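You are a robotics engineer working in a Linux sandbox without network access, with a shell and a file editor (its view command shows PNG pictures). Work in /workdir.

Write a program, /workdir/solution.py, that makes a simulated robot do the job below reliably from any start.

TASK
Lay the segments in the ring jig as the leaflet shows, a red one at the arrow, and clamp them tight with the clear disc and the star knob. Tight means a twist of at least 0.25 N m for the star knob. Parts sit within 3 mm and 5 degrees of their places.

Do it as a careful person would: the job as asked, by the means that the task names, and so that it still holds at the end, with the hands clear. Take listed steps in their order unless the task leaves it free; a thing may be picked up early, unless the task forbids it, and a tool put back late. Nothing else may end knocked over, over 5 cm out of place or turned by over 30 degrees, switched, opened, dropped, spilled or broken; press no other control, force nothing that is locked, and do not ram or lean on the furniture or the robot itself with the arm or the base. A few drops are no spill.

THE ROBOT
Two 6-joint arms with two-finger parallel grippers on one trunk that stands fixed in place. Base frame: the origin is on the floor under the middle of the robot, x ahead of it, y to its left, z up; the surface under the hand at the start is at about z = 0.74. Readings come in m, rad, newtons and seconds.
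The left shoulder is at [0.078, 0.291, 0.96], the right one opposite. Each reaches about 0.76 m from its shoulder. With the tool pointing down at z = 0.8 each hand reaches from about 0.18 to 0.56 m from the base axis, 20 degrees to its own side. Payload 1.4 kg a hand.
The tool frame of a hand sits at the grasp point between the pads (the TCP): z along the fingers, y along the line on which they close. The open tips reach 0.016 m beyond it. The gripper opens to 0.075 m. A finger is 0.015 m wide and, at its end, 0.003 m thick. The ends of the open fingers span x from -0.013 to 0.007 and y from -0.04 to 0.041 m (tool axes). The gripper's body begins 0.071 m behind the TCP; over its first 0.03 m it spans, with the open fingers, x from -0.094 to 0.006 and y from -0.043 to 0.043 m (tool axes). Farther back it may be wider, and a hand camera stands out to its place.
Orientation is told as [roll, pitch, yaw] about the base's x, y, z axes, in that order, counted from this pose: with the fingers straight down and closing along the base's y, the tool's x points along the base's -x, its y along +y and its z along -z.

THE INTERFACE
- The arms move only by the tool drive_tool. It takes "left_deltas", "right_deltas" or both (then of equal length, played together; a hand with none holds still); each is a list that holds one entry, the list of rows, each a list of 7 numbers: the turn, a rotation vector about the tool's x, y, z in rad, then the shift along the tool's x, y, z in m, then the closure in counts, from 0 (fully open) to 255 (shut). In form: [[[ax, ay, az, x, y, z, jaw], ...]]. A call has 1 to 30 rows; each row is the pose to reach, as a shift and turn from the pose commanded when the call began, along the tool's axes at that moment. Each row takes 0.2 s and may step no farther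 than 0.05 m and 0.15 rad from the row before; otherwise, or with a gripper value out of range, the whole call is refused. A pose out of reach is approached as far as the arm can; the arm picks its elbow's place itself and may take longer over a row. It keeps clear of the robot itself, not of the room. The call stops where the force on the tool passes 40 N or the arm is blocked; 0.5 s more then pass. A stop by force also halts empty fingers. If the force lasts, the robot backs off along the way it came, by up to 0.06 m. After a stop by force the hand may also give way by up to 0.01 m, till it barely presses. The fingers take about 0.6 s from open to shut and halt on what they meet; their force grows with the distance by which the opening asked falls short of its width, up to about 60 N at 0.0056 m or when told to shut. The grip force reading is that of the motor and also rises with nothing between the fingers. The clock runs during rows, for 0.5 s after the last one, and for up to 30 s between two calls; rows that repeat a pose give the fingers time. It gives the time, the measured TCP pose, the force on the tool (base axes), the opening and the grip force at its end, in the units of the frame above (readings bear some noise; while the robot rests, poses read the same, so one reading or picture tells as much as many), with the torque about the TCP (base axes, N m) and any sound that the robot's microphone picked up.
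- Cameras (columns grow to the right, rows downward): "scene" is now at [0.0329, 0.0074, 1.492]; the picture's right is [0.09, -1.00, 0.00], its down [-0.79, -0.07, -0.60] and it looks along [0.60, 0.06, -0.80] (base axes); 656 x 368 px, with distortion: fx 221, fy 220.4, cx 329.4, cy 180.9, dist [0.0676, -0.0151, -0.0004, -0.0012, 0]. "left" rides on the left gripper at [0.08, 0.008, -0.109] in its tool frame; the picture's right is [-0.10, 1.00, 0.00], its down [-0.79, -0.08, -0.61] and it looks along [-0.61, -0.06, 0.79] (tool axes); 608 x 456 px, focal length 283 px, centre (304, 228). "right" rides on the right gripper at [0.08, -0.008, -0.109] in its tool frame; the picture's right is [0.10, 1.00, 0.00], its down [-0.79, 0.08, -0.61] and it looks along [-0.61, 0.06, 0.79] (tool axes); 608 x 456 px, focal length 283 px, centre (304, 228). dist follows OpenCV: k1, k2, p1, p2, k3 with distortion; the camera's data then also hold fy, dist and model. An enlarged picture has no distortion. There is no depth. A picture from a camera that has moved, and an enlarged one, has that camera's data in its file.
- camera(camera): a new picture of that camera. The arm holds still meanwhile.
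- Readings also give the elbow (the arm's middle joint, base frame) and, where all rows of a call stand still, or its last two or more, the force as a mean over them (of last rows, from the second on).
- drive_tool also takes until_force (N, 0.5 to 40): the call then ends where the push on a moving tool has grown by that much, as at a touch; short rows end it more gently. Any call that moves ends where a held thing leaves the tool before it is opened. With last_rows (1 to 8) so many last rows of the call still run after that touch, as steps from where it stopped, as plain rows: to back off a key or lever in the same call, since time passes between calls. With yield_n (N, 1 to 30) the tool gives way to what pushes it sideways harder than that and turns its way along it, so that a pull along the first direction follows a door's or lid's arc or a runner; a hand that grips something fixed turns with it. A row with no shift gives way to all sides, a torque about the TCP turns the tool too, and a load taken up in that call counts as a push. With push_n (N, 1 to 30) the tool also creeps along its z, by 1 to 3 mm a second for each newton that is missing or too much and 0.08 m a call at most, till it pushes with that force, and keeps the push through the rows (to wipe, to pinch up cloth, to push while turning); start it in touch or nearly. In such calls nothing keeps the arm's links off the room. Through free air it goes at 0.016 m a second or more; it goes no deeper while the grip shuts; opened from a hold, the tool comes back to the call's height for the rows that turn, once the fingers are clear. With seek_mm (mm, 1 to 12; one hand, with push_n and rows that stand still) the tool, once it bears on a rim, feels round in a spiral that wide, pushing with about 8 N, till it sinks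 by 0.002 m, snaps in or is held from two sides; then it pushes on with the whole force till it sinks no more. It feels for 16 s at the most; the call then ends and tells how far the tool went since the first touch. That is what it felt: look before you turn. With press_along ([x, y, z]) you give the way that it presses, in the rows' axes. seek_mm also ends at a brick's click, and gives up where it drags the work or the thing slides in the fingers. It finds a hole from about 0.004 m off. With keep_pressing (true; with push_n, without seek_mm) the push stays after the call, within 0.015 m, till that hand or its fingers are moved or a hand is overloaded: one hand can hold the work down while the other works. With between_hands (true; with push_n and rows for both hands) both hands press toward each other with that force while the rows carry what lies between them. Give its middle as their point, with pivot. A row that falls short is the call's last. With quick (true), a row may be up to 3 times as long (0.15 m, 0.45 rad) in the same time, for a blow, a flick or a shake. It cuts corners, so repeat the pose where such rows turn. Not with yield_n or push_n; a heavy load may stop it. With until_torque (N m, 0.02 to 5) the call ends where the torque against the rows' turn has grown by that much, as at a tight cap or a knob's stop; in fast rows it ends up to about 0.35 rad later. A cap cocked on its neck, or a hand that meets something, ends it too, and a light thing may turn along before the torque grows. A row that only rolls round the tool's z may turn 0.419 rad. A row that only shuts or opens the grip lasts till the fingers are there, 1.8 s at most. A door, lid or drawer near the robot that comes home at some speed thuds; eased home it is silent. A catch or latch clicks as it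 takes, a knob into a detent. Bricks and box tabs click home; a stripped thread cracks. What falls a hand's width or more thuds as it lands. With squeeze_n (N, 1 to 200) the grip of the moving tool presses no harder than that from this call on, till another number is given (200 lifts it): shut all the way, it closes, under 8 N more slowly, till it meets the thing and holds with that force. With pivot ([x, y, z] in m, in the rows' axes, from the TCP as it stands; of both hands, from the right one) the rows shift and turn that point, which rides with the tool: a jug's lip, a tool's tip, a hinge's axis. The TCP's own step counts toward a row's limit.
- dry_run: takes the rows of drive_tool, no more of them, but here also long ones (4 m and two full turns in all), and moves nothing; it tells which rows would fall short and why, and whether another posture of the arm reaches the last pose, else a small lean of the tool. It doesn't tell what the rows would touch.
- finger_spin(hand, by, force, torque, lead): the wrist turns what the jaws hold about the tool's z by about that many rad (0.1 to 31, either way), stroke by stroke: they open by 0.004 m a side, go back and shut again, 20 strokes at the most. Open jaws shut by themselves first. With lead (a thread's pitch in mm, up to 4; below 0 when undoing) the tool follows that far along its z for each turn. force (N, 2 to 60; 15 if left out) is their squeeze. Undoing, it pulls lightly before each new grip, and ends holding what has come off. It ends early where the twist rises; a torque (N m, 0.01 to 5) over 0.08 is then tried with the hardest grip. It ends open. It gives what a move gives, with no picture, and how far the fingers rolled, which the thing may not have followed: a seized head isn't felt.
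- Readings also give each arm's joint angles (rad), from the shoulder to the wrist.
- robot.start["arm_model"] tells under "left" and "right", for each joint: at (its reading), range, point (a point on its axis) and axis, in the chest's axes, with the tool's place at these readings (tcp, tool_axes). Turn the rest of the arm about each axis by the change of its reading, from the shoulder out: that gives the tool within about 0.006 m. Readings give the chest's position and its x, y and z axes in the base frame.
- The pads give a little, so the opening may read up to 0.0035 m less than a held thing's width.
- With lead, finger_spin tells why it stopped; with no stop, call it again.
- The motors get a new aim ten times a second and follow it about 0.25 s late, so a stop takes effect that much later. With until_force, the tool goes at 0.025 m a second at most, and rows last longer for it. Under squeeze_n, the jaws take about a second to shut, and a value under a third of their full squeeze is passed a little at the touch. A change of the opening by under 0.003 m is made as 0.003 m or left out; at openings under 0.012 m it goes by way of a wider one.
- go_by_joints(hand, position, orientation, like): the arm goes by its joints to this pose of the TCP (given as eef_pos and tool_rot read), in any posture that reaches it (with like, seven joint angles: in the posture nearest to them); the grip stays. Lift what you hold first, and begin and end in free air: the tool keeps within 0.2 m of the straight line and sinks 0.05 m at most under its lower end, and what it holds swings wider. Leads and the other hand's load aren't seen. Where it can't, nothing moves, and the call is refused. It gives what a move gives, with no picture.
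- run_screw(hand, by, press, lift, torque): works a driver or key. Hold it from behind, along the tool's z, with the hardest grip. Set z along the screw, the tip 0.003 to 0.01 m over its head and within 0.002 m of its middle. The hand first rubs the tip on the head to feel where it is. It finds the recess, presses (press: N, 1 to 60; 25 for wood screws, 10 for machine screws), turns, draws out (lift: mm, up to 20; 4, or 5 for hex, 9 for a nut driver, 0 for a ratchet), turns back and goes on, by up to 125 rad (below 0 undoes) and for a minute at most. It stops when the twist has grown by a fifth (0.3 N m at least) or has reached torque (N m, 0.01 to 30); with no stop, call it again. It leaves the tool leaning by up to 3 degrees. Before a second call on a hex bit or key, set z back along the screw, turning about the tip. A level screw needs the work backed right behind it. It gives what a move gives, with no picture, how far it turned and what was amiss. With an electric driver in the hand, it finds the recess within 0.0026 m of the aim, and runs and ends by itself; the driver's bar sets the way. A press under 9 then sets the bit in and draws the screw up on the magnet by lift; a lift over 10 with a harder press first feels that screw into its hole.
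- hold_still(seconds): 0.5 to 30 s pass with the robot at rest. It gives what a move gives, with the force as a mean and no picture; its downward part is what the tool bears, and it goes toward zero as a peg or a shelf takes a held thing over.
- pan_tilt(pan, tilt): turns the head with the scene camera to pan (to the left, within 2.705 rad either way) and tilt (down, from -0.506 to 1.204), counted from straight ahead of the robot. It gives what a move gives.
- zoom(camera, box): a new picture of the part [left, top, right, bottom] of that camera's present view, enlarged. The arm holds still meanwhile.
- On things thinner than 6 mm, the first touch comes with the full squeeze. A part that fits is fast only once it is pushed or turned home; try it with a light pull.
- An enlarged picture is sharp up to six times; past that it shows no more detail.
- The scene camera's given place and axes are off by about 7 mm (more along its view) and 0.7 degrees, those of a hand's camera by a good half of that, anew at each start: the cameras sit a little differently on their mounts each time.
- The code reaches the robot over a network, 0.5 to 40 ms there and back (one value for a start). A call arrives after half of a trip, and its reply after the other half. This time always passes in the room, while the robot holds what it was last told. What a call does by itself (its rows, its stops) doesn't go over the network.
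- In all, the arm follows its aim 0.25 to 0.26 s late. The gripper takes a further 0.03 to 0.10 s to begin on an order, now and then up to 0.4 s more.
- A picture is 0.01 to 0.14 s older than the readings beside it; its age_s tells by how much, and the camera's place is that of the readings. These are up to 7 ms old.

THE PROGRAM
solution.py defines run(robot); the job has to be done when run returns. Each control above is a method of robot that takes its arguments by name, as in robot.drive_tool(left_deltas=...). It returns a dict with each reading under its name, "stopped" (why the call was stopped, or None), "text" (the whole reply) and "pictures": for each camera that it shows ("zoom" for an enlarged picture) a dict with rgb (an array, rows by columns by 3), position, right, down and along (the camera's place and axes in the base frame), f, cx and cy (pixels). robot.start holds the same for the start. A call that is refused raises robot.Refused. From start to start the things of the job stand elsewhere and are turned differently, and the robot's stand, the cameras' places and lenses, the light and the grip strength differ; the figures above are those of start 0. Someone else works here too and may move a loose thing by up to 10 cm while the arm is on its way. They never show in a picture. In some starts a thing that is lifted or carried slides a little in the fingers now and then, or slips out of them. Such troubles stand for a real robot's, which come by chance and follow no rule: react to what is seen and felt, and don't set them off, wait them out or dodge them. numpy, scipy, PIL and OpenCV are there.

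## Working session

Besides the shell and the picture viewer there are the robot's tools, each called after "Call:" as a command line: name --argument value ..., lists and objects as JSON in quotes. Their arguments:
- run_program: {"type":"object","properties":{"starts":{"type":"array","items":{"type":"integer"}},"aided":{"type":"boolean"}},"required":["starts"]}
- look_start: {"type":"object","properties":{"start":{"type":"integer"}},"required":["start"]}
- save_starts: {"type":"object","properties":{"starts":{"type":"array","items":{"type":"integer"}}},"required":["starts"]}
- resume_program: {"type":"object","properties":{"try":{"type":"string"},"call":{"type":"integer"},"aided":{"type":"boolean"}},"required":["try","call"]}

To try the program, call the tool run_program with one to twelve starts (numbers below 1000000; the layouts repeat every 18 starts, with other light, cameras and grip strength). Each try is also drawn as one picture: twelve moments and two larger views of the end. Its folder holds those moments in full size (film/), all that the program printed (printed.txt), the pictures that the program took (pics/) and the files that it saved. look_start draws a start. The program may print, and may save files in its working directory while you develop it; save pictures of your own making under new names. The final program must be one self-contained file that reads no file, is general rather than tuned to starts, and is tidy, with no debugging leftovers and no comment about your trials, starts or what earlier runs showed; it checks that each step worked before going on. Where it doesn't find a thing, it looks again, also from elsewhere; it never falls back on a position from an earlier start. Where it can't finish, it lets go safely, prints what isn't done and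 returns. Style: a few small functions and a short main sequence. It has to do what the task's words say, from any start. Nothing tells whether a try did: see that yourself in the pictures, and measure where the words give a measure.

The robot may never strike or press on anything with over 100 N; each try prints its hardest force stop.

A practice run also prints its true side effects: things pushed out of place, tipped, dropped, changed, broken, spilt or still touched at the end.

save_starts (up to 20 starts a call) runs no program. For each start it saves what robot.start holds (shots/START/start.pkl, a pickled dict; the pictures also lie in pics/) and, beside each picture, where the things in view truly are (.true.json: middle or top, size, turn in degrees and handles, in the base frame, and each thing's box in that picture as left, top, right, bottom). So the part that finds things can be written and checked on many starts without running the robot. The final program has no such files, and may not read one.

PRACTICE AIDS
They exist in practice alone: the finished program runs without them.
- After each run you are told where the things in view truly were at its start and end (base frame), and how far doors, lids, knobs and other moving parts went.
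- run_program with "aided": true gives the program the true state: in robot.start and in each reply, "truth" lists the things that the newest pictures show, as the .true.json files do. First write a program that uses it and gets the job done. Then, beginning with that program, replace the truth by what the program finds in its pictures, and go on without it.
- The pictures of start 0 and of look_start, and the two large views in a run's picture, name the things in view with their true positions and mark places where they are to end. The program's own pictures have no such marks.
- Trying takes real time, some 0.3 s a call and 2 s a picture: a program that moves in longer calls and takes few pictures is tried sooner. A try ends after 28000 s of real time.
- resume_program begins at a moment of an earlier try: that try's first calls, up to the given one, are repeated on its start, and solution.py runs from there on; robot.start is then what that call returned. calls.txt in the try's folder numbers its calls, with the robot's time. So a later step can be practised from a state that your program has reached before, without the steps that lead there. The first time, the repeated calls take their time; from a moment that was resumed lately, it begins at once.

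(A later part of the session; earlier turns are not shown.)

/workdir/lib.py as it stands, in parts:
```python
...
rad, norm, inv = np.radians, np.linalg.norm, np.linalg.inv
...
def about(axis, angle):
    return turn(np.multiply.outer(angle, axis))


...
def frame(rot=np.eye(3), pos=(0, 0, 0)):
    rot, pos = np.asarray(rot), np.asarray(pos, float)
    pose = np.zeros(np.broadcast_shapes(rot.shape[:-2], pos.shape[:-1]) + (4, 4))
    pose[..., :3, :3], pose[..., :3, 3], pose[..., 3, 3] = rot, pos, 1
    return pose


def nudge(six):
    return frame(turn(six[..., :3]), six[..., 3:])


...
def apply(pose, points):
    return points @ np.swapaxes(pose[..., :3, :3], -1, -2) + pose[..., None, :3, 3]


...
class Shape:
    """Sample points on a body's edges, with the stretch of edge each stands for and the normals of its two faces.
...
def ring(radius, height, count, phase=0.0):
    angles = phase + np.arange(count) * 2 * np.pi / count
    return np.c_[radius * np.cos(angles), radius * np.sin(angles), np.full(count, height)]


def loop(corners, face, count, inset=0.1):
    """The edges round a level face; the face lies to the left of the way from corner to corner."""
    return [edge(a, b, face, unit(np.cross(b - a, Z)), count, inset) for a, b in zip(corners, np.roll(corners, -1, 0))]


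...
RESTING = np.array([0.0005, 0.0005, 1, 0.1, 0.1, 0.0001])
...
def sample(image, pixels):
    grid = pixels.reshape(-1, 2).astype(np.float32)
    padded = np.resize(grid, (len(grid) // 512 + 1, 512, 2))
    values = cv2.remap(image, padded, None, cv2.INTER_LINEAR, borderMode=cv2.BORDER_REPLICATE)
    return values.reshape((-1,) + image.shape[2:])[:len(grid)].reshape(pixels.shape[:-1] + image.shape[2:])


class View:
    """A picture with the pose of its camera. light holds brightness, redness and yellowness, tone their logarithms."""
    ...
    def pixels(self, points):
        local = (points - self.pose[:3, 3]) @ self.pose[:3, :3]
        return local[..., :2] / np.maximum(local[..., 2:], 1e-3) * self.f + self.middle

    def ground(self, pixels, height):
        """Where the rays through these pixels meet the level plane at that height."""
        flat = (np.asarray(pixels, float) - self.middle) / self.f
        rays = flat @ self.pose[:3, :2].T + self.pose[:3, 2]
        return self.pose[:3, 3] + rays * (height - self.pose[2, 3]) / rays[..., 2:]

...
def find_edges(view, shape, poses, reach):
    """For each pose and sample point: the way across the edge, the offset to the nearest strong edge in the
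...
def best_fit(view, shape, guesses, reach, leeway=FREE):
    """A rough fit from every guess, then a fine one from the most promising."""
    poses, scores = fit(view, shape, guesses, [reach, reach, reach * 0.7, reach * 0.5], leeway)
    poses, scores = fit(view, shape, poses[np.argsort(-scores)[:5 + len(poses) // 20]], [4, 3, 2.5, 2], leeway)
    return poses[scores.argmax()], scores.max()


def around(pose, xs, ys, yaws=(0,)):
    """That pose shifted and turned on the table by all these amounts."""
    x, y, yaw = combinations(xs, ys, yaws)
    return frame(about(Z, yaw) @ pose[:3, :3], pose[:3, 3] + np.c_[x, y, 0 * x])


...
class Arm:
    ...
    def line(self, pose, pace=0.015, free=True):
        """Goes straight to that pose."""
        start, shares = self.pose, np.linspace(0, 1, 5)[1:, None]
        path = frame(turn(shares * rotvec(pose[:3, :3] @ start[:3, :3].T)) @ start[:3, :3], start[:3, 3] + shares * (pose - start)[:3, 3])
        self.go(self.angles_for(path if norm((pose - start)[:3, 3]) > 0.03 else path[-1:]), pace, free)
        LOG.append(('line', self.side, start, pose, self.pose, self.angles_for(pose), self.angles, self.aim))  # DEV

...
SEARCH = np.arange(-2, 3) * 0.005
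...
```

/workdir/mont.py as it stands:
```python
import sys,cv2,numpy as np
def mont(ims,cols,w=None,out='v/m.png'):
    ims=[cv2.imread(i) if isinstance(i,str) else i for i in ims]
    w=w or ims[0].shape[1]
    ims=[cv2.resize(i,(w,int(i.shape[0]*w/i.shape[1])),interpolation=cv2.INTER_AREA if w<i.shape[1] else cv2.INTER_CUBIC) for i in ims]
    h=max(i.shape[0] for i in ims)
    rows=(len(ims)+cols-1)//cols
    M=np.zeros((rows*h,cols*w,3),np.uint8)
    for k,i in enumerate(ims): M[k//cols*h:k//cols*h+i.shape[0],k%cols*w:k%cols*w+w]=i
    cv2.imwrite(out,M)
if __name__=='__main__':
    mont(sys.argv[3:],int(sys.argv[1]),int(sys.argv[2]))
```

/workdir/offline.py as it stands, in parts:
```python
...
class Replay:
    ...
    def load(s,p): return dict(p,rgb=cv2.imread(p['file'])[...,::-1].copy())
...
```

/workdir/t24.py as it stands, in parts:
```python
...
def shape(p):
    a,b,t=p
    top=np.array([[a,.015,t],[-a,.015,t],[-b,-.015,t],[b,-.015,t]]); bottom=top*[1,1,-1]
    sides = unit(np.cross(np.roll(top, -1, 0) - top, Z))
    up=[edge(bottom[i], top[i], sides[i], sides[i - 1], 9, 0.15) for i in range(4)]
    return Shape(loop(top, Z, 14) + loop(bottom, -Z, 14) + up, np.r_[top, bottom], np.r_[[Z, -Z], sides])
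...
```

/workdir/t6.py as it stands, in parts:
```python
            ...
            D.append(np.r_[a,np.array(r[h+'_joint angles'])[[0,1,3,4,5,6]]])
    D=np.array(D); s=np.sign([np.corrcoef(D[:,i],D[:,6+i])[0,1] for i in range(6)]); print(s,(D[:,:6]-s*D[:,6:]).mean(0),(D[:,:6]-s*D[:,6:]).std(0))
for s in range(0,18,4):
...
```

```bash
cd /workdir; cat > t30.py <<'E'
import pickle,cv2,numpy as np
from mont import mont
ims=[]
for s in (1,14,6,12):
    d=pickle.load(open(f'runs/009_start{s}/data.pkl','rb'))
    for k in (7,8):
        p,pose,hid,truth=d['hand'][k]
        ims.append(p['rgb'][...,::-1].copy())
        if k==7: print(s,[ (t['name'],t.get('middle'),t.get('top'),t.get('size'),t.get('turn')) for t in truth if 'segment' not in t['name']])
mont(ims,4,500)
E
python3 t30.py; ls shots | head -30; python3 -c "
import json,glob
f=sorted(glob.glob('shots/0/**/*.true.json',recursive=True))[0]
for t in json.load(open(f)):
    print(t)
" | cut -c1-260 | grep -v segment
```

```text
0
1
10
11
12
13
14
15
16
17
2
3
4
5
6
7
8
9
time_s
thingsTraceback (most recent call last):
  File "/workdir/t30.py", line 9, in <module>
    if k==7: print(s,[ (t['name'],t.get('middle'),t.get('top'),t.get('size'),t.get('turn')) for t in truth if 'segment' not in t['name']])
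                                                                                                                               ~^^^^^^^^
TypeError: string indices must be integers, not 'str'
```

View /workdir/v/m.png

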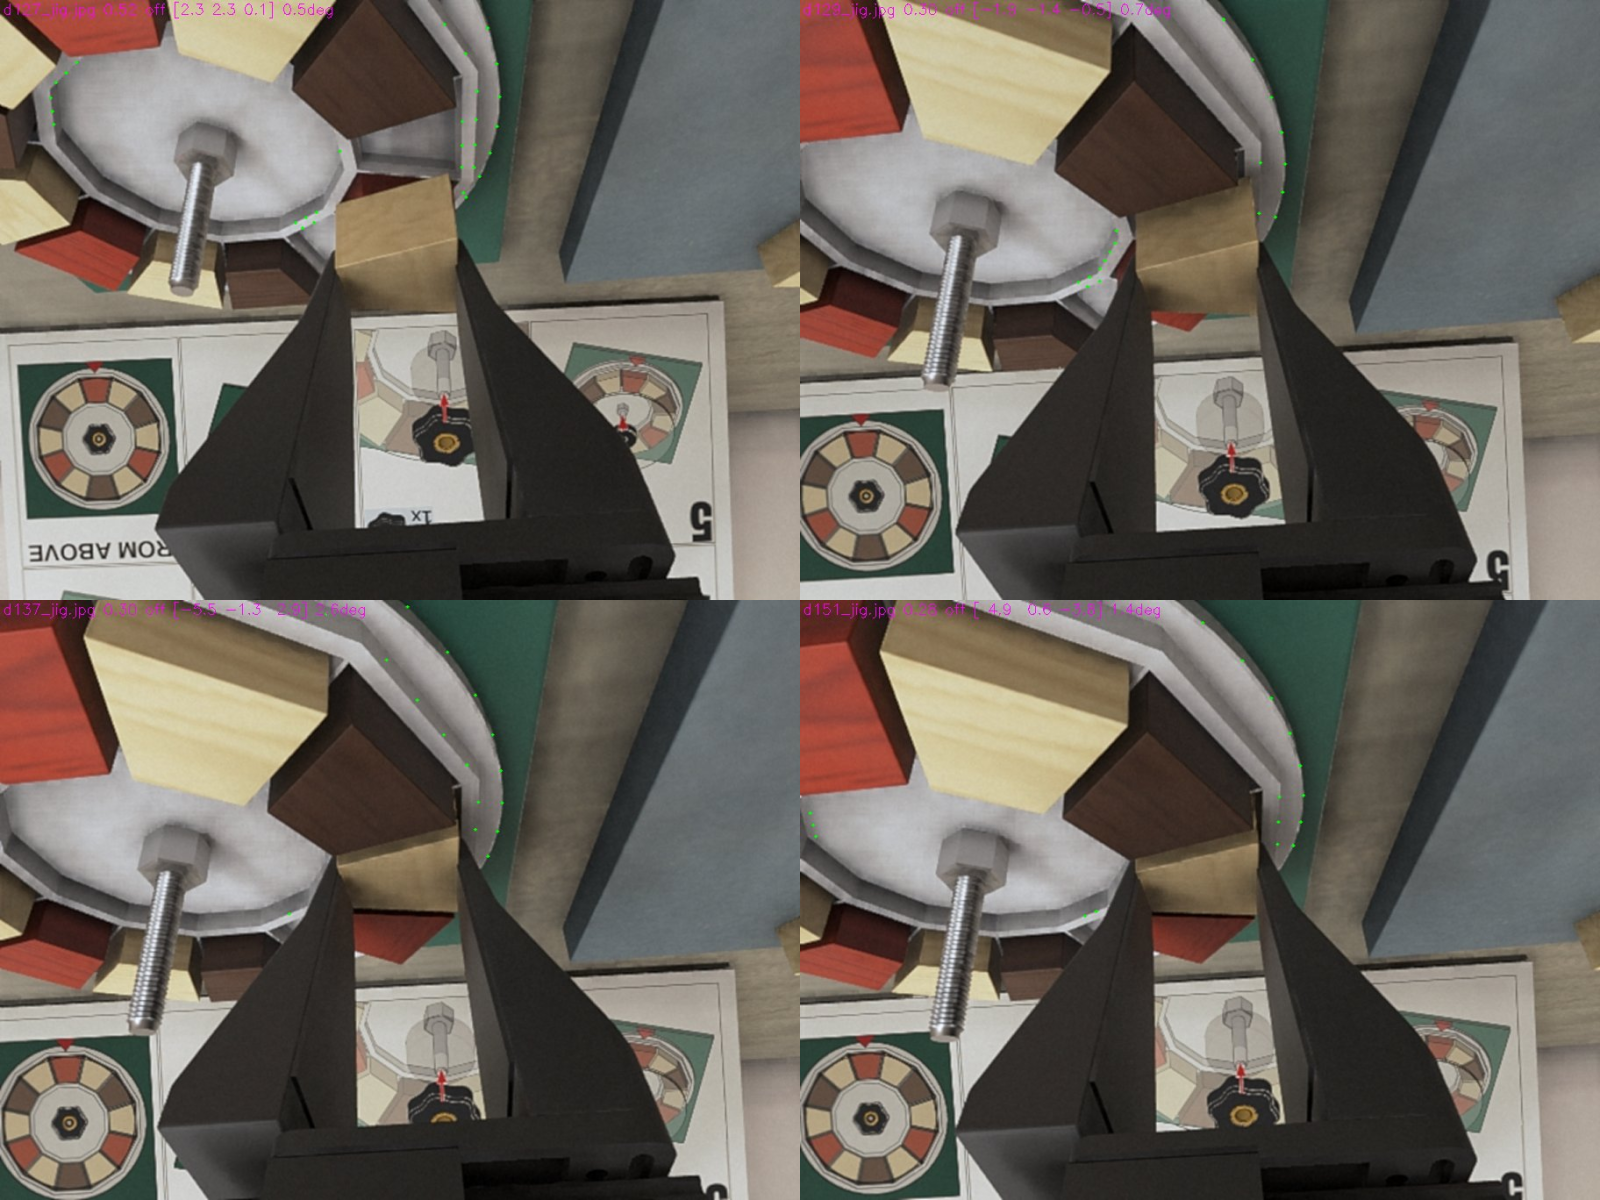

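```bash
cd /workdir; cat > t30.py <<'E'
import pickle,cv2,numpy as np
from mont import mont
ims=[]
for s in (1,14,6,12):
    d=pickle.load(open(f'runs/009_start{s}/data.pkl','rb'))
    for k in (7,8):
        p,pose,hid,truth=d['hand'][k]
        ims.append(p['rgb'][...,::-1].copy())
        if k==7 and s==1: print([t for t in truth['things'] if 'segment' not in str(t)] if isinstance(truth,dict) else truth)
mont(ims,4,500)
E
python3 t30.py | cut -c1-1500
```

```text
Traceback (most recent call last):
  File "/workdir/t30.py", line 9, in <module>
    if k==7 and s==1: print([t for t in truth['things'] if 'segment' not in str(t)] if isinstance(truth,dict) else truth)
                                        ~~~~~^^^^^^^^^^
KeyError: 'things'
```

```bash
cd /workdir; sed -i "s/if k==7 and s==1: print.*/if k==7 and s==1: print(str(truth)[:600])/" t30.py; python3 t30.py | cut -c1-1500; python3 -c "
import json,glob
f=sorted(glob.glob('shots/0/**/*scene*.true.json',recursive=True))[0]
for t in json.load(open(f))['things']:
    print(t)
" | cut -c1-260 | grep -v "red\|pale\|dark"
```

```text
{'name': 'press disc', 'centre': [0.456, -0.584, 0.769], 'size': [0.156, 0.156, 0.022], 'yaw': -132.0, 'tilt': 0, 'foot_top_z': [0.758, 0.78]}
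{'name': 'ring jig', 'centre': [0.48, -0.14, 0.775], 'size': [0.2, 0.2, 0.071], 'yaw': -90.0, 'tilt': 0, 'foot_top_z': [0.74, 0.811], 'box': [349, 186, 405, 234]}
{'name': 'press disc', 'centre': [0.505, -0.493, 0.769], 'size': [0.156, 0.156, 0.022], 'yaw': 1.0, 'tilt': 0, 'foot_top_z': [0.758, 0.78], 'box': [450, 198, 495, 229]}
{'name': 'star knob', 'centre': [0.471, -0.346, 0.769], 'size': [0.042, 0.042, 0.023], 'yaw': -97.0, 'tilt': 0, 'foot_top_z': [0.758, 0.781], 'box': [428, 206, 441, 217]}
{'name': 'segment board', 'centre': [0.493, 0.122, 0.749], 'size': [0.26, 0.2, 0.018], 'yaw': -89.0, 'tilt': 0, 'foot_top_z': [0.74, 0.758], 'box': [270, 178, 343, 226]}
```

View /workdir/v/m.png

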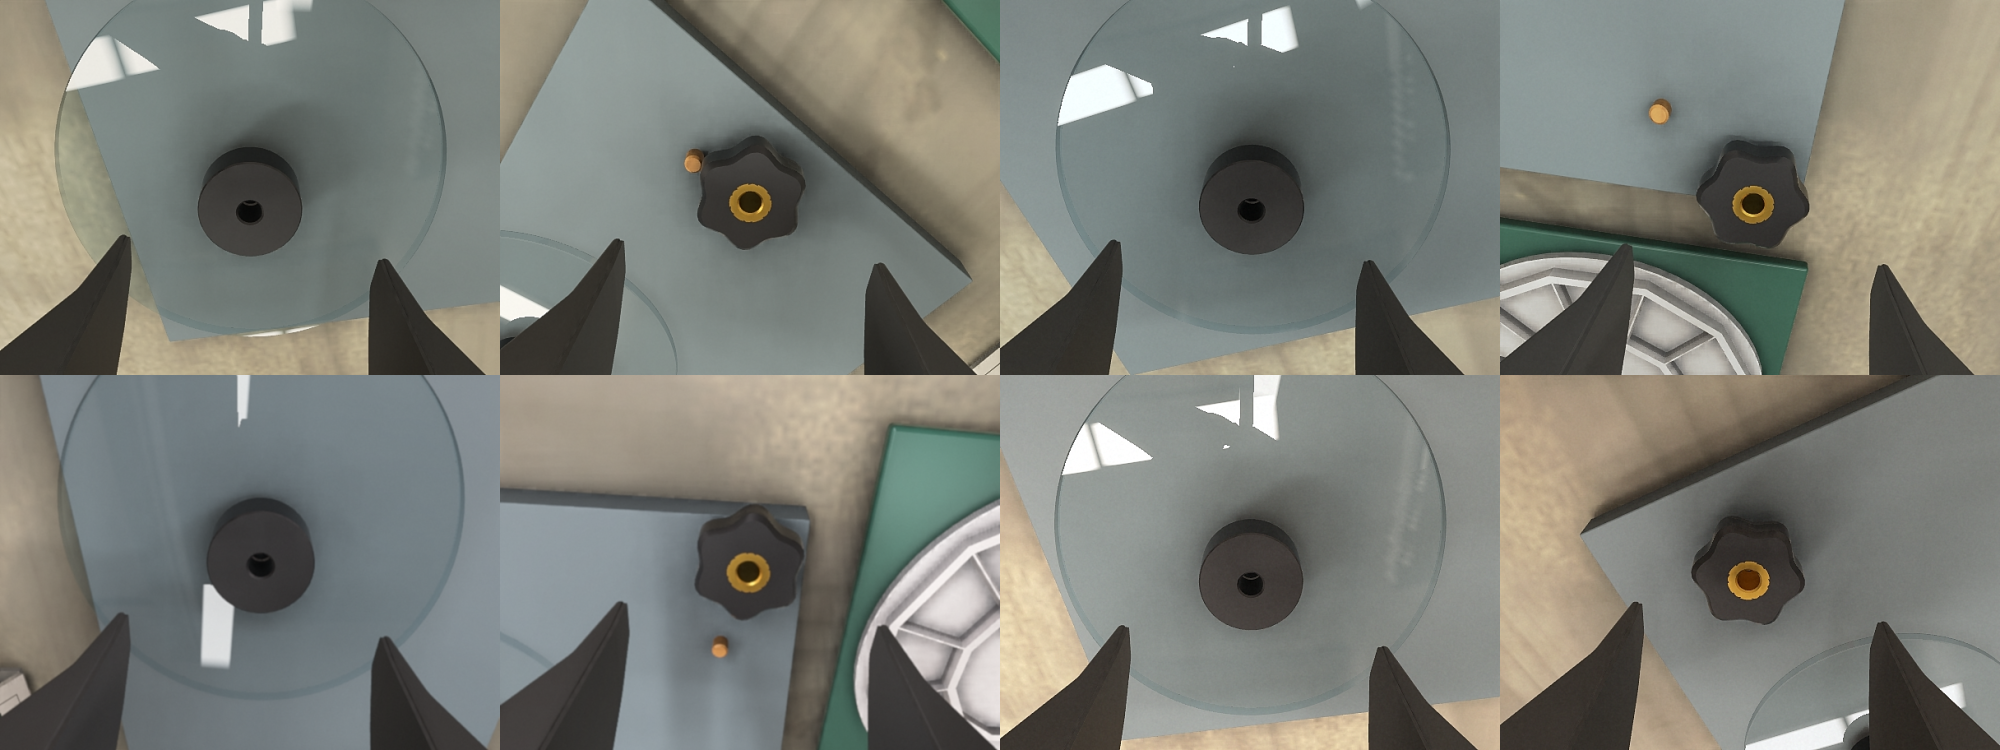

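```bash
cd /workdir; cat > t31.py <<'E'
from lib import *
import pickle
from mont import mont
np.set_printoptions(precision=2,suppress=True,linewidth=190)
ims=[]
for s in (1,14,6,12):
    d=pickle.load(open(f'runs/009_start{s}/data.pkl','rb'))
    for k,top in ((7,0.780),(8,0.781)):
        p,pose,hid,truth=d['hand'][k]
        v=View(p,pose)
        c=np.array([*truth['centre'][:2],top])
        g=np.dstack(np.mgrid[-0.03:0.03:0.0001,-0.03:0.03:0.0001]+0*np.zeros((2,1,1)))
        pts=np.dstack([g,np.zeros(g.shape[:2])])+c
        im=sample(v.rgb,v.pixels(pts))[...,::-1].copy()
        im=(255*(im/255.)**0.6).astype(np.uint8)
        for r in range(0,600,50):
            cv2.line(im,(r,0),(r,600),(0,255,0) if r==300 else (90,90,90),1); cv2.line(im,(0,r),(600,r),(0,255,0) if r==300 else (90,90,90),1)
        ims.append(im); print(s,truth, pose[:3,3]-c)
mont(ims,4,500)
E
python3 t31.py
```

```text
1 {'name': 'press disc', 'centre': [0.456, -0.584, 0.769], 'size': [0.156, 0.156, 0.022], 'yaw': -132.0, 'tilt': 0, 'foot_top_z': [0.758, 0.78]} [0.02 0.08 0.17]
1 {'name': 'star knob', 'centre': [0.487, -0.432, 0.769], 'size': [0.042, 0.042, 0.023], 'yaw': -180.0, 'tilt': 0, 'foot_top_z': [0.758, 0.781]} [-0.05  0.07  0.17]
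14 {'name': 'press disc', 'centre': [0.495, -0.544, 0.769], 'size': [0.156, 0.156, 0.022], 'yaw': -89.0, 'tilt': 0, 'foot_top_z': [0.758, 0.78]} [0.03 0.08 0.17]
14 {'name': 'star knob', 'centre': [0.415, -0.387, 0.769], 'size': [0.042, 0.042, 0.023], 'yaw': 61.0, 'tilt': 0, 'foot_top_z': [0.758, 0.781]} [ 0.01 -0.09  0.17]
6 {'name': 'press disc', 'centre': [0.52, -0.504, 0.769], 'size': [0.156, 0.156, 0.022], 'yaw': -166.0, 'tilt': 0, 'foot_top_z': [0.758, 0.78]} [-0.   -0.08  0.17]
6 {'name': 'star knob', 'centre': [0.408, -0.351, 0.769], 'size': [0.042, 0.042, 0.023], 'yaw': -5.0, 'tilt': 0, 'foot_top_z': [0.758, 0.781]} [-0.08 -0.    0.17]
12 {'name': 'press disc', 'centre': [0.48, -0.556, 0.769], 'size': [0.156, 0.156, 0.022], 'yaw': -20.0, 'tilt': 0, 'foot_top_z': [0.758, 0.78]} [0.01 0.08 0.18]
12 {'name': 'star knob', 'centre': [0.455, -0.42, 0.769], 'size': [0.042, 0.042, 0.023], 'yaw': -89.0, 'tilt': 0, 'foot_top_z': [0.758, 0.781]} [0.03 0.08 0.17]
```

View /workdir/v/m.png

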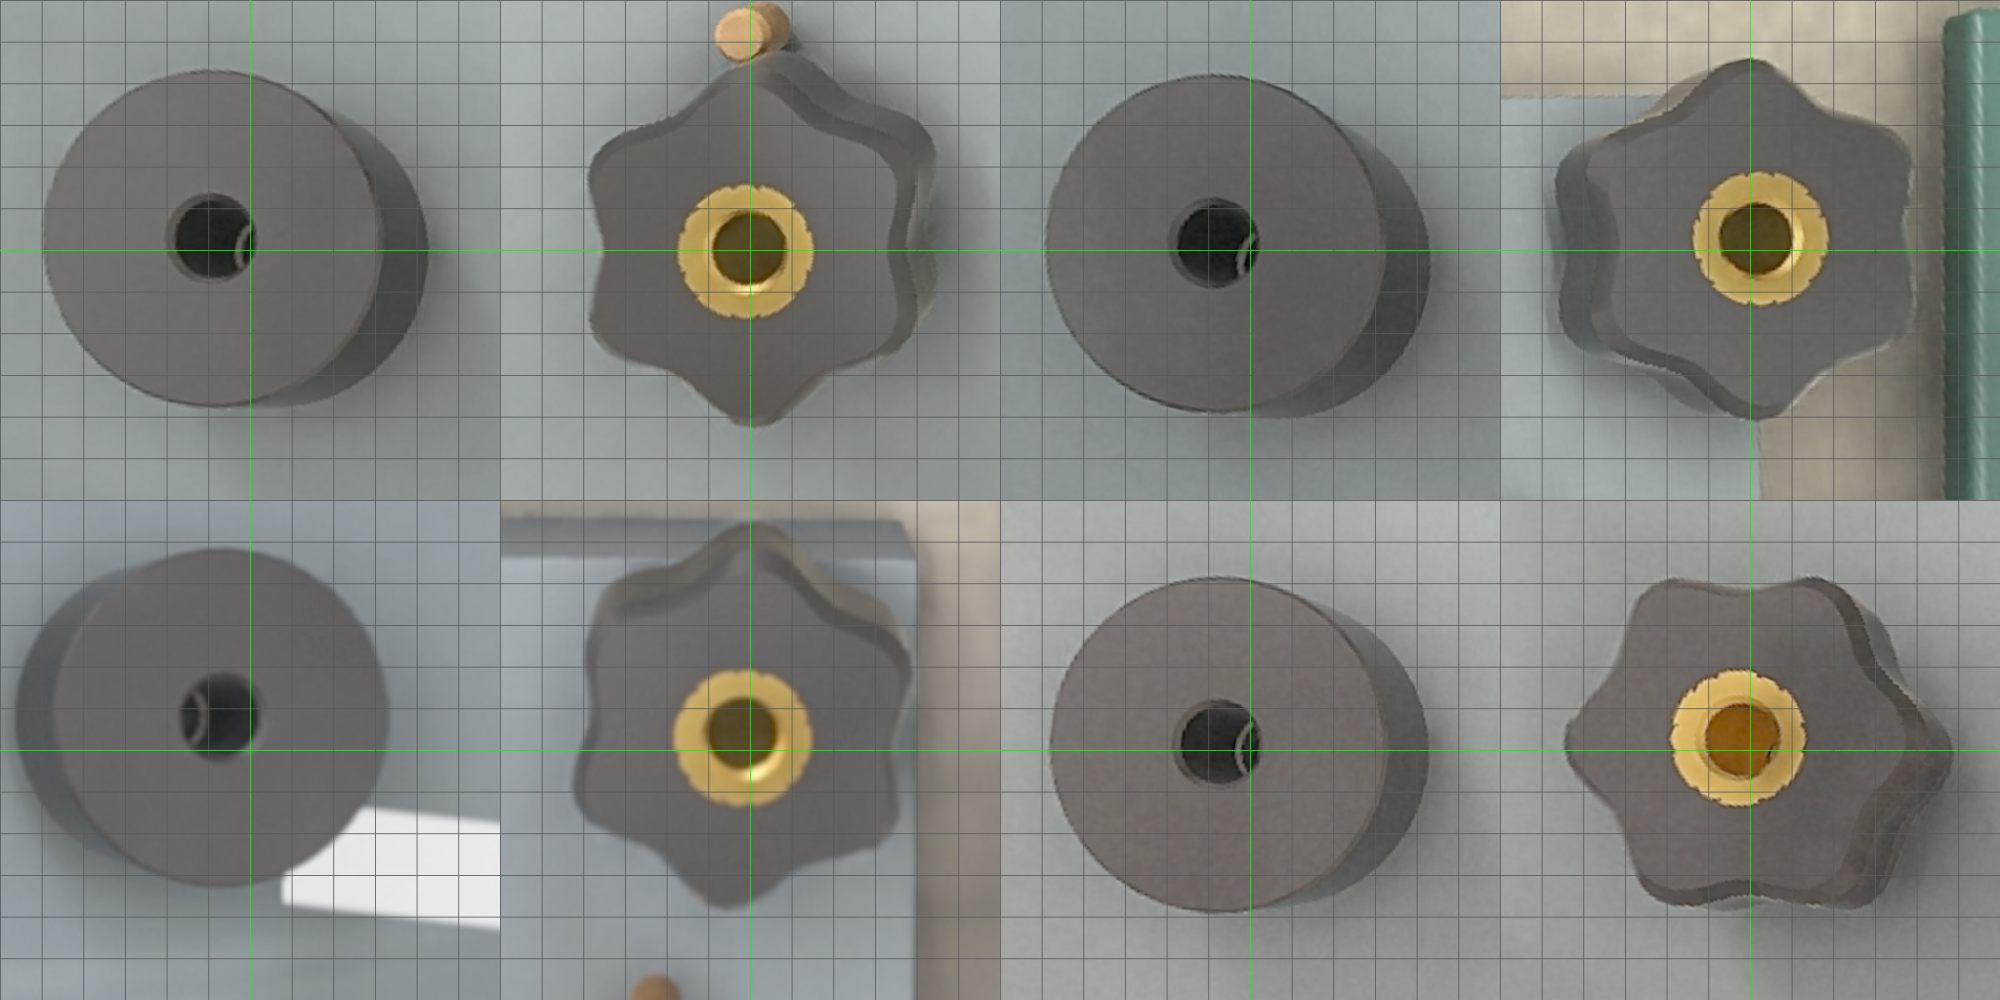

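```bash
cd /workdir; cat > t32.py <<'E'
from lib import *
import pickle
from mont import mont
np.set_printoptions(precision=2,suppress=True,linewidth=190)
def circle(radius,height,count,face=Z):
    return loop(ring(radius/np.cos(np.pi/count),height,count),face,1)
def discs(p):
    r,h,b=p
    return Shape(circle(r,0,32)+circle(r,-h,32,-Z)+circle(b,-0.0008,10)+circle(.078,-h,48))
def knobs(p):
    r,a,a2,h1,h2,ins,b=p
    th=np.arange(72)*np.pi/36
    o=ring(1,0,72)*(r+a*np.cos(6*th)+a2*np.cos(12*th))[:,None]
    return Shape(loop(o-h1*Z,Z,1)+loop(o-h2*Z,-Z,1)+circle(ins,0,16)+circle(b,-0.0008,10))
ims=[]
for s in (1,14,6,12):
    d=pickle.load(open(f'runs/009_start{s}/data.pkl','rb'))
    for k,top,F,p0 in ((7,0.780,discs,[.020,.017,.0045]),(8,0.781,knobs,[.0191,.0018,.0003,.0015,.011,.008,.0044])):
        p,pose,hid,truth=d['hand'][k]; p0=np.array(p0)
        v=View(p,pose); v.hidden|=hid.astype(np.uint8) if hid.shape==v.hidden.shape else 0
        c=frame(pos=[*truth['centre'][:2],top])
        P,sc=best_fit(v,F(p0),around(c,SEARCH,SEARCH,rad([0,15,30,45]) if k==8 else [0]),8,RESTING if k==8 else np.array([.02,.02,.01,.1,.1,.1]))
        for it in range(3):
            pts,across,off,st,seen=find_edges(v,F(p0),P[None],3)
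            target=(v.pixels(pts[0])*across[0]).sum(1)+off[0]; w=st[0]*(seen[0]>0)
            def res(x):
                return np.r_[w*((v.pixels(apply(P@nudge(x[:6]),F(p0+x[6:]).points))*across[0]).sum(1)-target),x[2]*100,x[6:]/.003]if k==7 else np.r_[w*((v.pixels(apply(P@nudge(x[:6]),F(p0+x[6:]).points))*across[0]).sum(1)-target),x[:2]/.002,x[5]/.0001,x[6:]/.003]
            r=least_squares(res,np.zeros(6+len(p0)),x_scale=[.01]*3+[.001]*(3+len(p0)),loss='soft_l1',f_scale=.3)
            P=P@nudge(r.x[:6]); p0=p0+r.x[6:]
        print(s,k,f'{sc:.2f}',p0*1e3,(P-c)[:3,3]*1e3,np.degrees(np.arccos(P[2,2])).round(1))
        im=cv2.resize(v.rgb[...,::-1],None,fx=3,fy=3,interpolation=cv2.INTER_CUBIC)
        im=(255*(im/255.)**0.6).astype(np.uint8)
        for u in v.pixels(apply(P,F(p0).points))[seen[0]>0]: cv2.circle(im,tuple((((u+.5)*3-.5)*8).astype(int).tolist()),14,(0,255,0),-1,cv2.LINE_AA,3)
        m=(v.pixels(P[:3,3])*3).astype(int); ims.append(im[m[1]-300:m[1]+250,m[0]-275:m[0]+275])
mont(ims,4,450)
E
python3 t32.py
```

```text
1 7 0.58 [20.01 15.34  4.82] [-1.14 -3.39  2.17] 0.5
1 8 0.48 [19.43  1.65  0.5   2.02 11.62  7.99  4.48] [ 0.06 -0.5   0.03] 0.0
14 7 0.57 [20.06 15.21  4.87] [-0.38 -2.93  2.44] 0.3
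14 8 0.49 [19.38  1.86  0.49  1.66 11.5   7.95  4.4 ] [-1.45  1.17  0.03] 0.0
6 7 0.53 [20.11 14.76  4.86] [-3.89 -4.53  2.55] 1.9
6 8 0.42 [19.53  1.26  0.64  2.47 12.3   8.1   4.35] [-1.59 -1.03  0.02] 0.0
12 7 0.62 [20.01 15.39  4.78] [-0.59 -3.02  1.73] 0.4
12 8 0.50 [19.28  2.02  0.3   1.47 11.08  7.96  4.51] [-1.41 -1.39  0.03] 0.0
```

View /workdir/v/m.png

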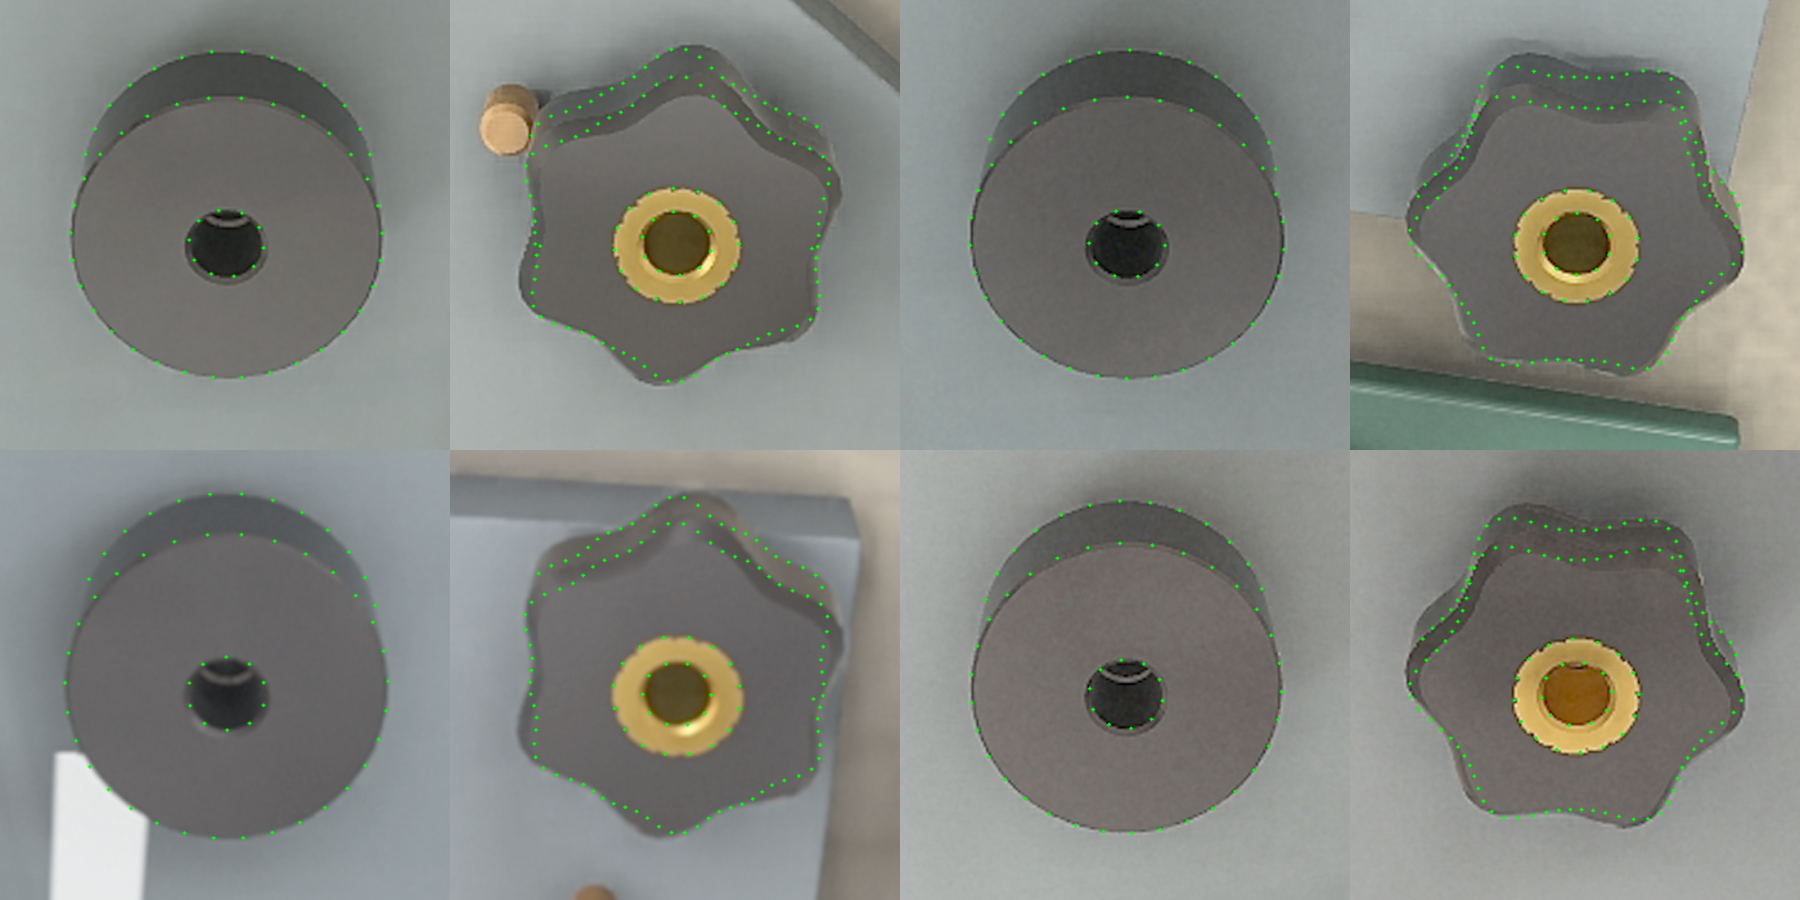

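```bash
cd /workdir; python3 - <<'E'
s=open('t32.py').read()
s=s.replace("((7,0.780,discs,[.020,.017,.0045]),(8,0.781,knobs,[.0191,.0018,.0003,.0015,.011,.008,.0044]))","((8,0.781,knobs,[.0193,.0019,.0003,.003,.0135,.008,.0044,.001,.0015]),)")
s=s.replace("r,a,a2,h1,h2,ins,b=p","r,a,a2,h1,h2,ins,b,h0,ch=p").replace("return Shape(loop(o-h1*Z,Z,1)","return Shape(loop(o-ring(1,0,72)*ch-h0*Z,Z,1)+loop(o-h1*Z,Z,1)")
s=s.replace("find_edges(v,F(p0),P[None],3)","find_edges(v,F(p0),P[None],2.5)").replace('range(3)','range(6)')
open('t33.py','w').write(s)
E
python3 t33.py
```

```text
1 8 0.38 [19.72  1.53  0.55  2.31 12.04  7.99  4.47 -0.3   1.56] [ 0.05 -0.5   0.06] 0.1
14 8 0.39 [19.56  1.42  0.7   2.32 12.66  7.96  4.42 -0.67  1.41] [-1.44  1.12  0.07] 0.0
6 8 0.35 [19.76  1.39  0.56  2.56 12.62  8.11  4.34 -0.29  1.46] [-1.58 -0.96  0.02] 0.0
12 8 0.40 [18.99  1.92 -0.04  3.28 12.55  8.01  4.51  1.22  0.88] [-1.43 -1.39  0.01] 0.0
```

View /workdir/v/m.png

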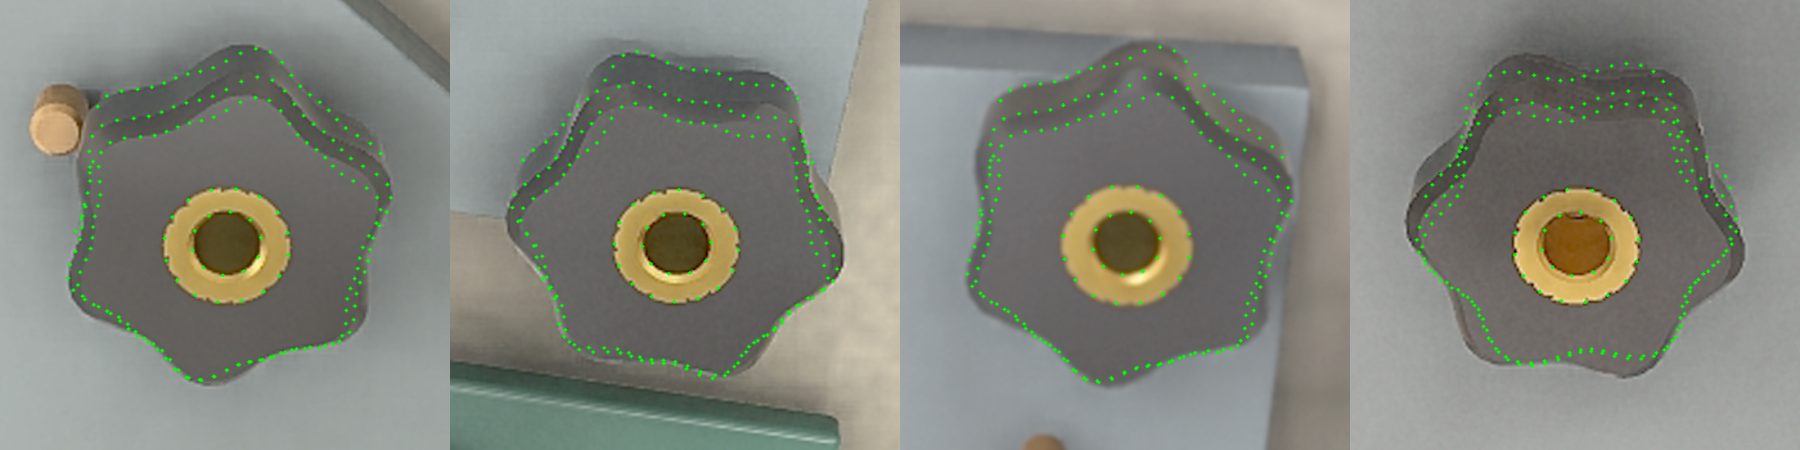

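```bash
cd /workdir; cat > t33.py <<'E'
from lib import *
import pickle
from mont import mont
np.set_printoptions(precision=2,suppress=True,linewidth=190)
def circle(radius,height,count,face=Z):
    return loop(ring(radius/np.cos(np.pi/count),height,count),face,1)
def outline(p):
    th=np.arange(72)*np.pi/36
    return ring(1,0,72)*(p[0]+p[1]*np.cos(6*th)+p[2]*np.cos(12*th))[:,None]
D=[]
for s in (1,14,6,12):
    d=pickle.load(open(f'runs/009_start{s}/data.pkl','rb'))
    p,pose,hid,truth=d['hand'][8]; v=View(p,pose)
    c=frame(about(Z,rad(truth['yaw'])),[*truth['centre'][:2],.781])
    P,sc=best_fit(v,Shape(circle(.008,0,16)+circle(.0044,-.0008,10)),around(c,SEARCH/3,SEARCH/3),5,np.array([1e-4,1e-4,1e-4,.1,.1,1e-4]))
    g=cv2.resize(v.light[...,0],None,fx=4,fy=4,interpolation=cv2.INTER_CUBIC)
    m=(v.pixels(P[:3,3])*4).astype(int); sub=g[m[1]-400:m[1]+400,m[0]-400:m[0]+400]
    lev=0.5*np.median(sub[330:470,230:260])+0.5*np.median(sub[:30])
    n,lab=cv2.connectedComponents((sub<lev).astype(np.uint8))
    cs,_=cv2.findContours((lab==lab[400,250]).astype(np.uint8),cv2.RETR_EXTERNAL,cv2.CHAIN_APPROX_NONE)
    pts=(max(cs,key=len)[::6,0]+m-400+.5)/4-.5
    D.append((v,P,pts))
def res(x):
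    out=[]
    for k,(v,P,pts) in enumerate(D):
        Q=P@frame(about(Z,x[5+k]))
        best=[]
        for h in np.linspace(x[3],x[4],12):
            l=apply(inv(Q),v.ground(pts,P[2,3]-h)); th=np.arctan2(l[:,1],l[:,0])
            best.append(np.hypot(l[:,0],l[:,1])-(x[0]+x[1]*np.cos(6*th)+x[2]*np.cos(12*th)))
        out.append(np.min(best,0)*1e3)
    return np.concatenate(out)
r=least_squares(res,[.0193,.0018,.0003,.003,.013,0,0,0,0],x_scale=[.001]*5+[.02]*4,loss='cauchy',f_scale=.15)
print(r.x[:5]*1e3,np.degrees(r.x[5:]),np.median(abs(r.fun)))
ims=[]
for k,(v,P,pts) in enumerate(D):
    im=cv2.resize(v.rgb[...,::-1],None,fx=3,fy=3,interpolation=cv2.INTER_CUBIC)
    im=(255*(im/255.)**0.6).astype(np.uint8)
    for h in r.x[3:5]:
        for u in v.pixels(apply(P@frame(about(Z,r.x[5+k])),outline(r.x)-h*Z)): cv2.circle(im,tuple((((u+.5)*3-.5)*8).astype(int).tolist()),14,(0,255,0),-1,cv2.LINE_AA,3)
    m=(v.pixels(P[:3,3])*3).astype(int); ims.append(im[m[1]-300:m[1]+250,m[0]-275:m[0]+275])
mont(ims,4,450)
E
python3 t33.py
```

```text
[20.21  1.86  0.03  2.15 19.61] [ 1.09  1.15  0.   -0.23] 1.9831610894808955
```

View /workdir/v/m.png

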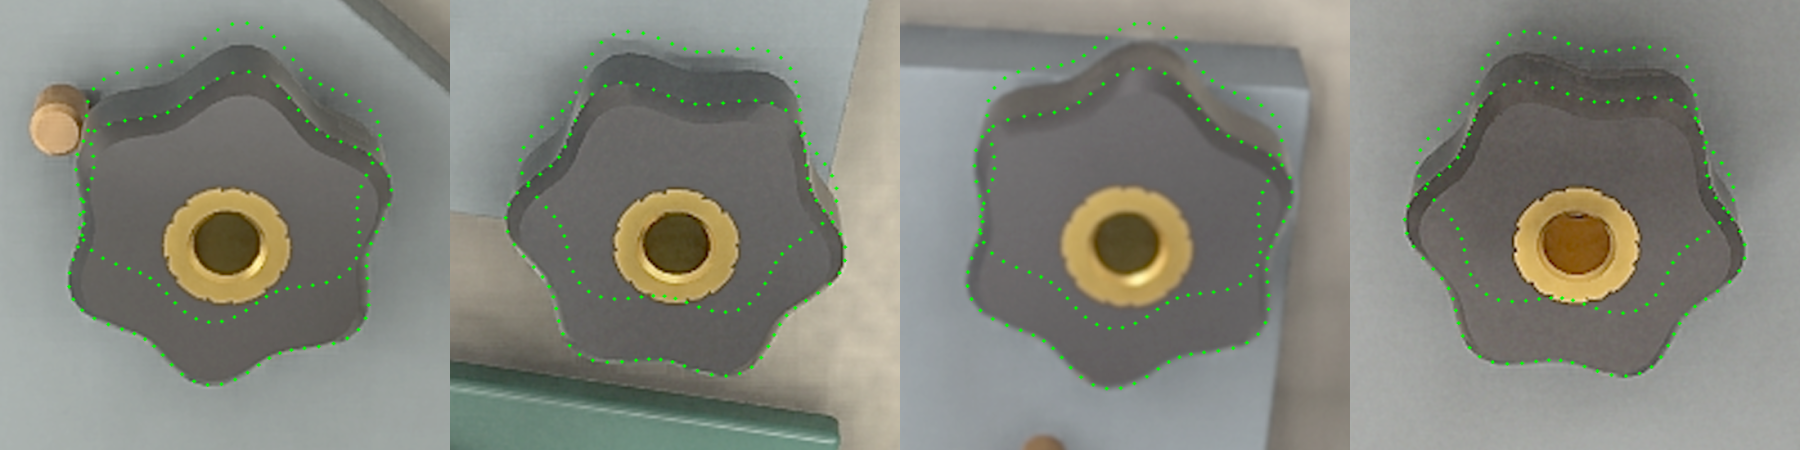

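```bash
cd /workdir; cat offline.py | head -70; cat t21.py | head -30; ls runs/019_start7/pics | head -8; ls runs
```

```text
from lib import *
import pickle
class FakeRobot:
    def __init__(s,d): s.d=d; s.whole=View(d['whole'],camera_pose(d['whole'])); s.n=0
    def pan_tilt(s,**k): pass
    def camera(s,**k): return {'pictures':{'scene':s.d['whole']}}
    def zoom(s,camera,box):
        s.n+=1
        p=s.whole.ground(np.reshape(box,(2,2)).mean(0),TABLE+.02)
        if (box[2]-box[0])/s.whole.f>.8: return {'pictures':{'zoom':s.d['wide']}}
        def off(t):
            v=View(t,camera_pose(t)); return (abs(v.pixels(p)-[328,184])-[328,184]).max()
        return {'pictures':{'zoom':min(s.d['tiles'],key=off)}}
def draw(v,poses,shape=SEGMENT,k=2,im=None,col=(0,255,0)):
    if im is None: im=cv2.resize(v.rgb[...,::-1],None,fx=k,fy=k,interpolation=cv2.INTER_CUBIC)
    for p in np.reshape(poses,(-1,4,4)):
        _,_,_,_,seen=find_edges(v,shape,p[None],2.5)
        for u in v.pixels(apply(p,shape.points))[seen[0]>0]: cv2.circle(im,tuple((((u+.5)*k-.5)*8).astype(int).tolist()),8,col,-1,cv2.LINE_AA,3)
    return im
def crop(v,pose,shape=SEGMENT,r=45,k=2,text=''):
    im=draw(v,pose,shape,k); u=v.pixels(pose[:3,3])*k
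    c=cv2.getRectSubPix(im,(2*r*k,2*r*k),tuple(u.tolist())); cv2.putText(c,text,(3,14),0,.5,(255,0,255),1); return c
import json,glob
class Replay:
    """serves the scene zooms of a run by nearest view"""
    def __init__(s,run):
        s.run=run; s.all=[]
        for f in sorted(glob.glob(f'runs/{run}/pics/*.json')):
            if 'true' in f: continue
            p=json.load(open(f))
            if p['position'][2]>1.3: p['n']=int(f.split('/')[-1].split('_')[0]); p['file']=f.replace('json','png'); p['kind']=f[-9:-5]; s.all.append(p)
        s.whole=[p for p in s.all if p['kind']!='zoom'][-1]; s.since=0
    def load(s,p): return dict(p,rgb=cv2.imread(p['file'])[...,::-1].copy())
    def pan_tilt(s,**k): pass
    def camera(s,**k): return {'pictures':{'scene':s.load(s.whole)}}
    def zoom(s,camera,box):
        w=View(s.load(s.whole),camera_pose(s.whole)); p=w.ground(np.reshape(box,(2,2)).mean(0),TABLE+.02); f=w.f*656/(box[2]-box[0])
        def off(t):
            l=(p-t['position'])@camera_pose(t)[:3,:3]
            return norm(l[:2]/l[2]*t['f']+[t['cx']-328,t['cy']-184])+1000*abs(np.log(t['f']/f))+(0 if s.since<=t['n']<s.since+12 else 300)
        return {'pictures':{'zoom':s.load(min((t for t in s.all if t['kind']=='zoom'),key=off))}}
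from offline import *
import time,sys
np.set_printoptions(precision=3,suppress=True,linewidth=190)
print(len(GRASPS))
start=pickle.load(open('shots/0/start.pkl','rb'))
class R: start=start
for s in map(int,sys.argv[1:]):
    d=pickle.load(open(f'runs/010_start{s}/data.pkl','rb')); r=FakeRobot(d)
    T=Table(r); T.survey(); arms=[Arm(R,x) for x in('left','right')]; out=[]; t0=time.time()
    for step in range(30):
        left=[c for c in LAYING_ORDER if any(g.colour==c for g in T.loose)]
        if not left: break
        m=plan_move(arms,T,[g for g in T.loose if g.colour==left[0]],0)
        if m is None: out.append(f'STUCK {[g.pose[:3,3] for g in T.loose if g.colour==left[0]]}'); break
        tool=m.segment.pose@m.grasp; lean=np.degrees(np.arccos(-tool[2,2]))
        o=f'{m.segment.colour[0]}{m.arm.side[0].upper()} c{m.cost:.1f} w{m.width*1e3:.0f} r{m.room*1e3:.0f} l{lean:.0f} '
        if m.pocket is not None:
            T.loose.remove(m.segment); T.filled.append(m.pocket); T.fixed.add(apply(T.pockets[m.pocket],SEGMENT.corners)); o+=f'>{m.pocket}'
        else:
            H=T.heights(m.segment); c,i,tool=plan_release(m.arm,m.grasp[None],np.array([m.width]),np.zeros(1),rest_poses(arms,T,m.segment.colour,H),H)
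            p=upright(tool@inv(m.grasp)); tip=np.degrees(np.arccos(min(p[2,2],1))); p=frame(swing_onto(p[:3,2],Z)@p[:3,:3],[*p[:2,3],H.under(p[:3,3])+.01]); m.segment.pose=p
            o+=f'> rest{p[:2,3].round(2)} tip{tip:.0f} l{np.degrees(np.arccos(-tool[2,2])):.0f}'
        out.append(o)
    print(s,len(out),f'{time.time()-t0:.0f}s',' | '.join(out))
000_left.json
000_left.png
000_right.json
000_right.png
000_scene.json
000_scene.png
007_scene.json
007_scene.png
002_start1
003_start0
004_start1
004_start12
004_start14
004_start2
004_start6
005_start0
006_start7
007_start7
008_start7
009_start1
009_start12
009_start14
009_start6
010_start19
010_start20
010_start21
010_start24
010_start28
010_start32
010_start33
010_start35
011_start7
012_start7
013_start7
014_start25
014_start7
015_start25
016_start7
017_start7
018_start7
019_start7
```

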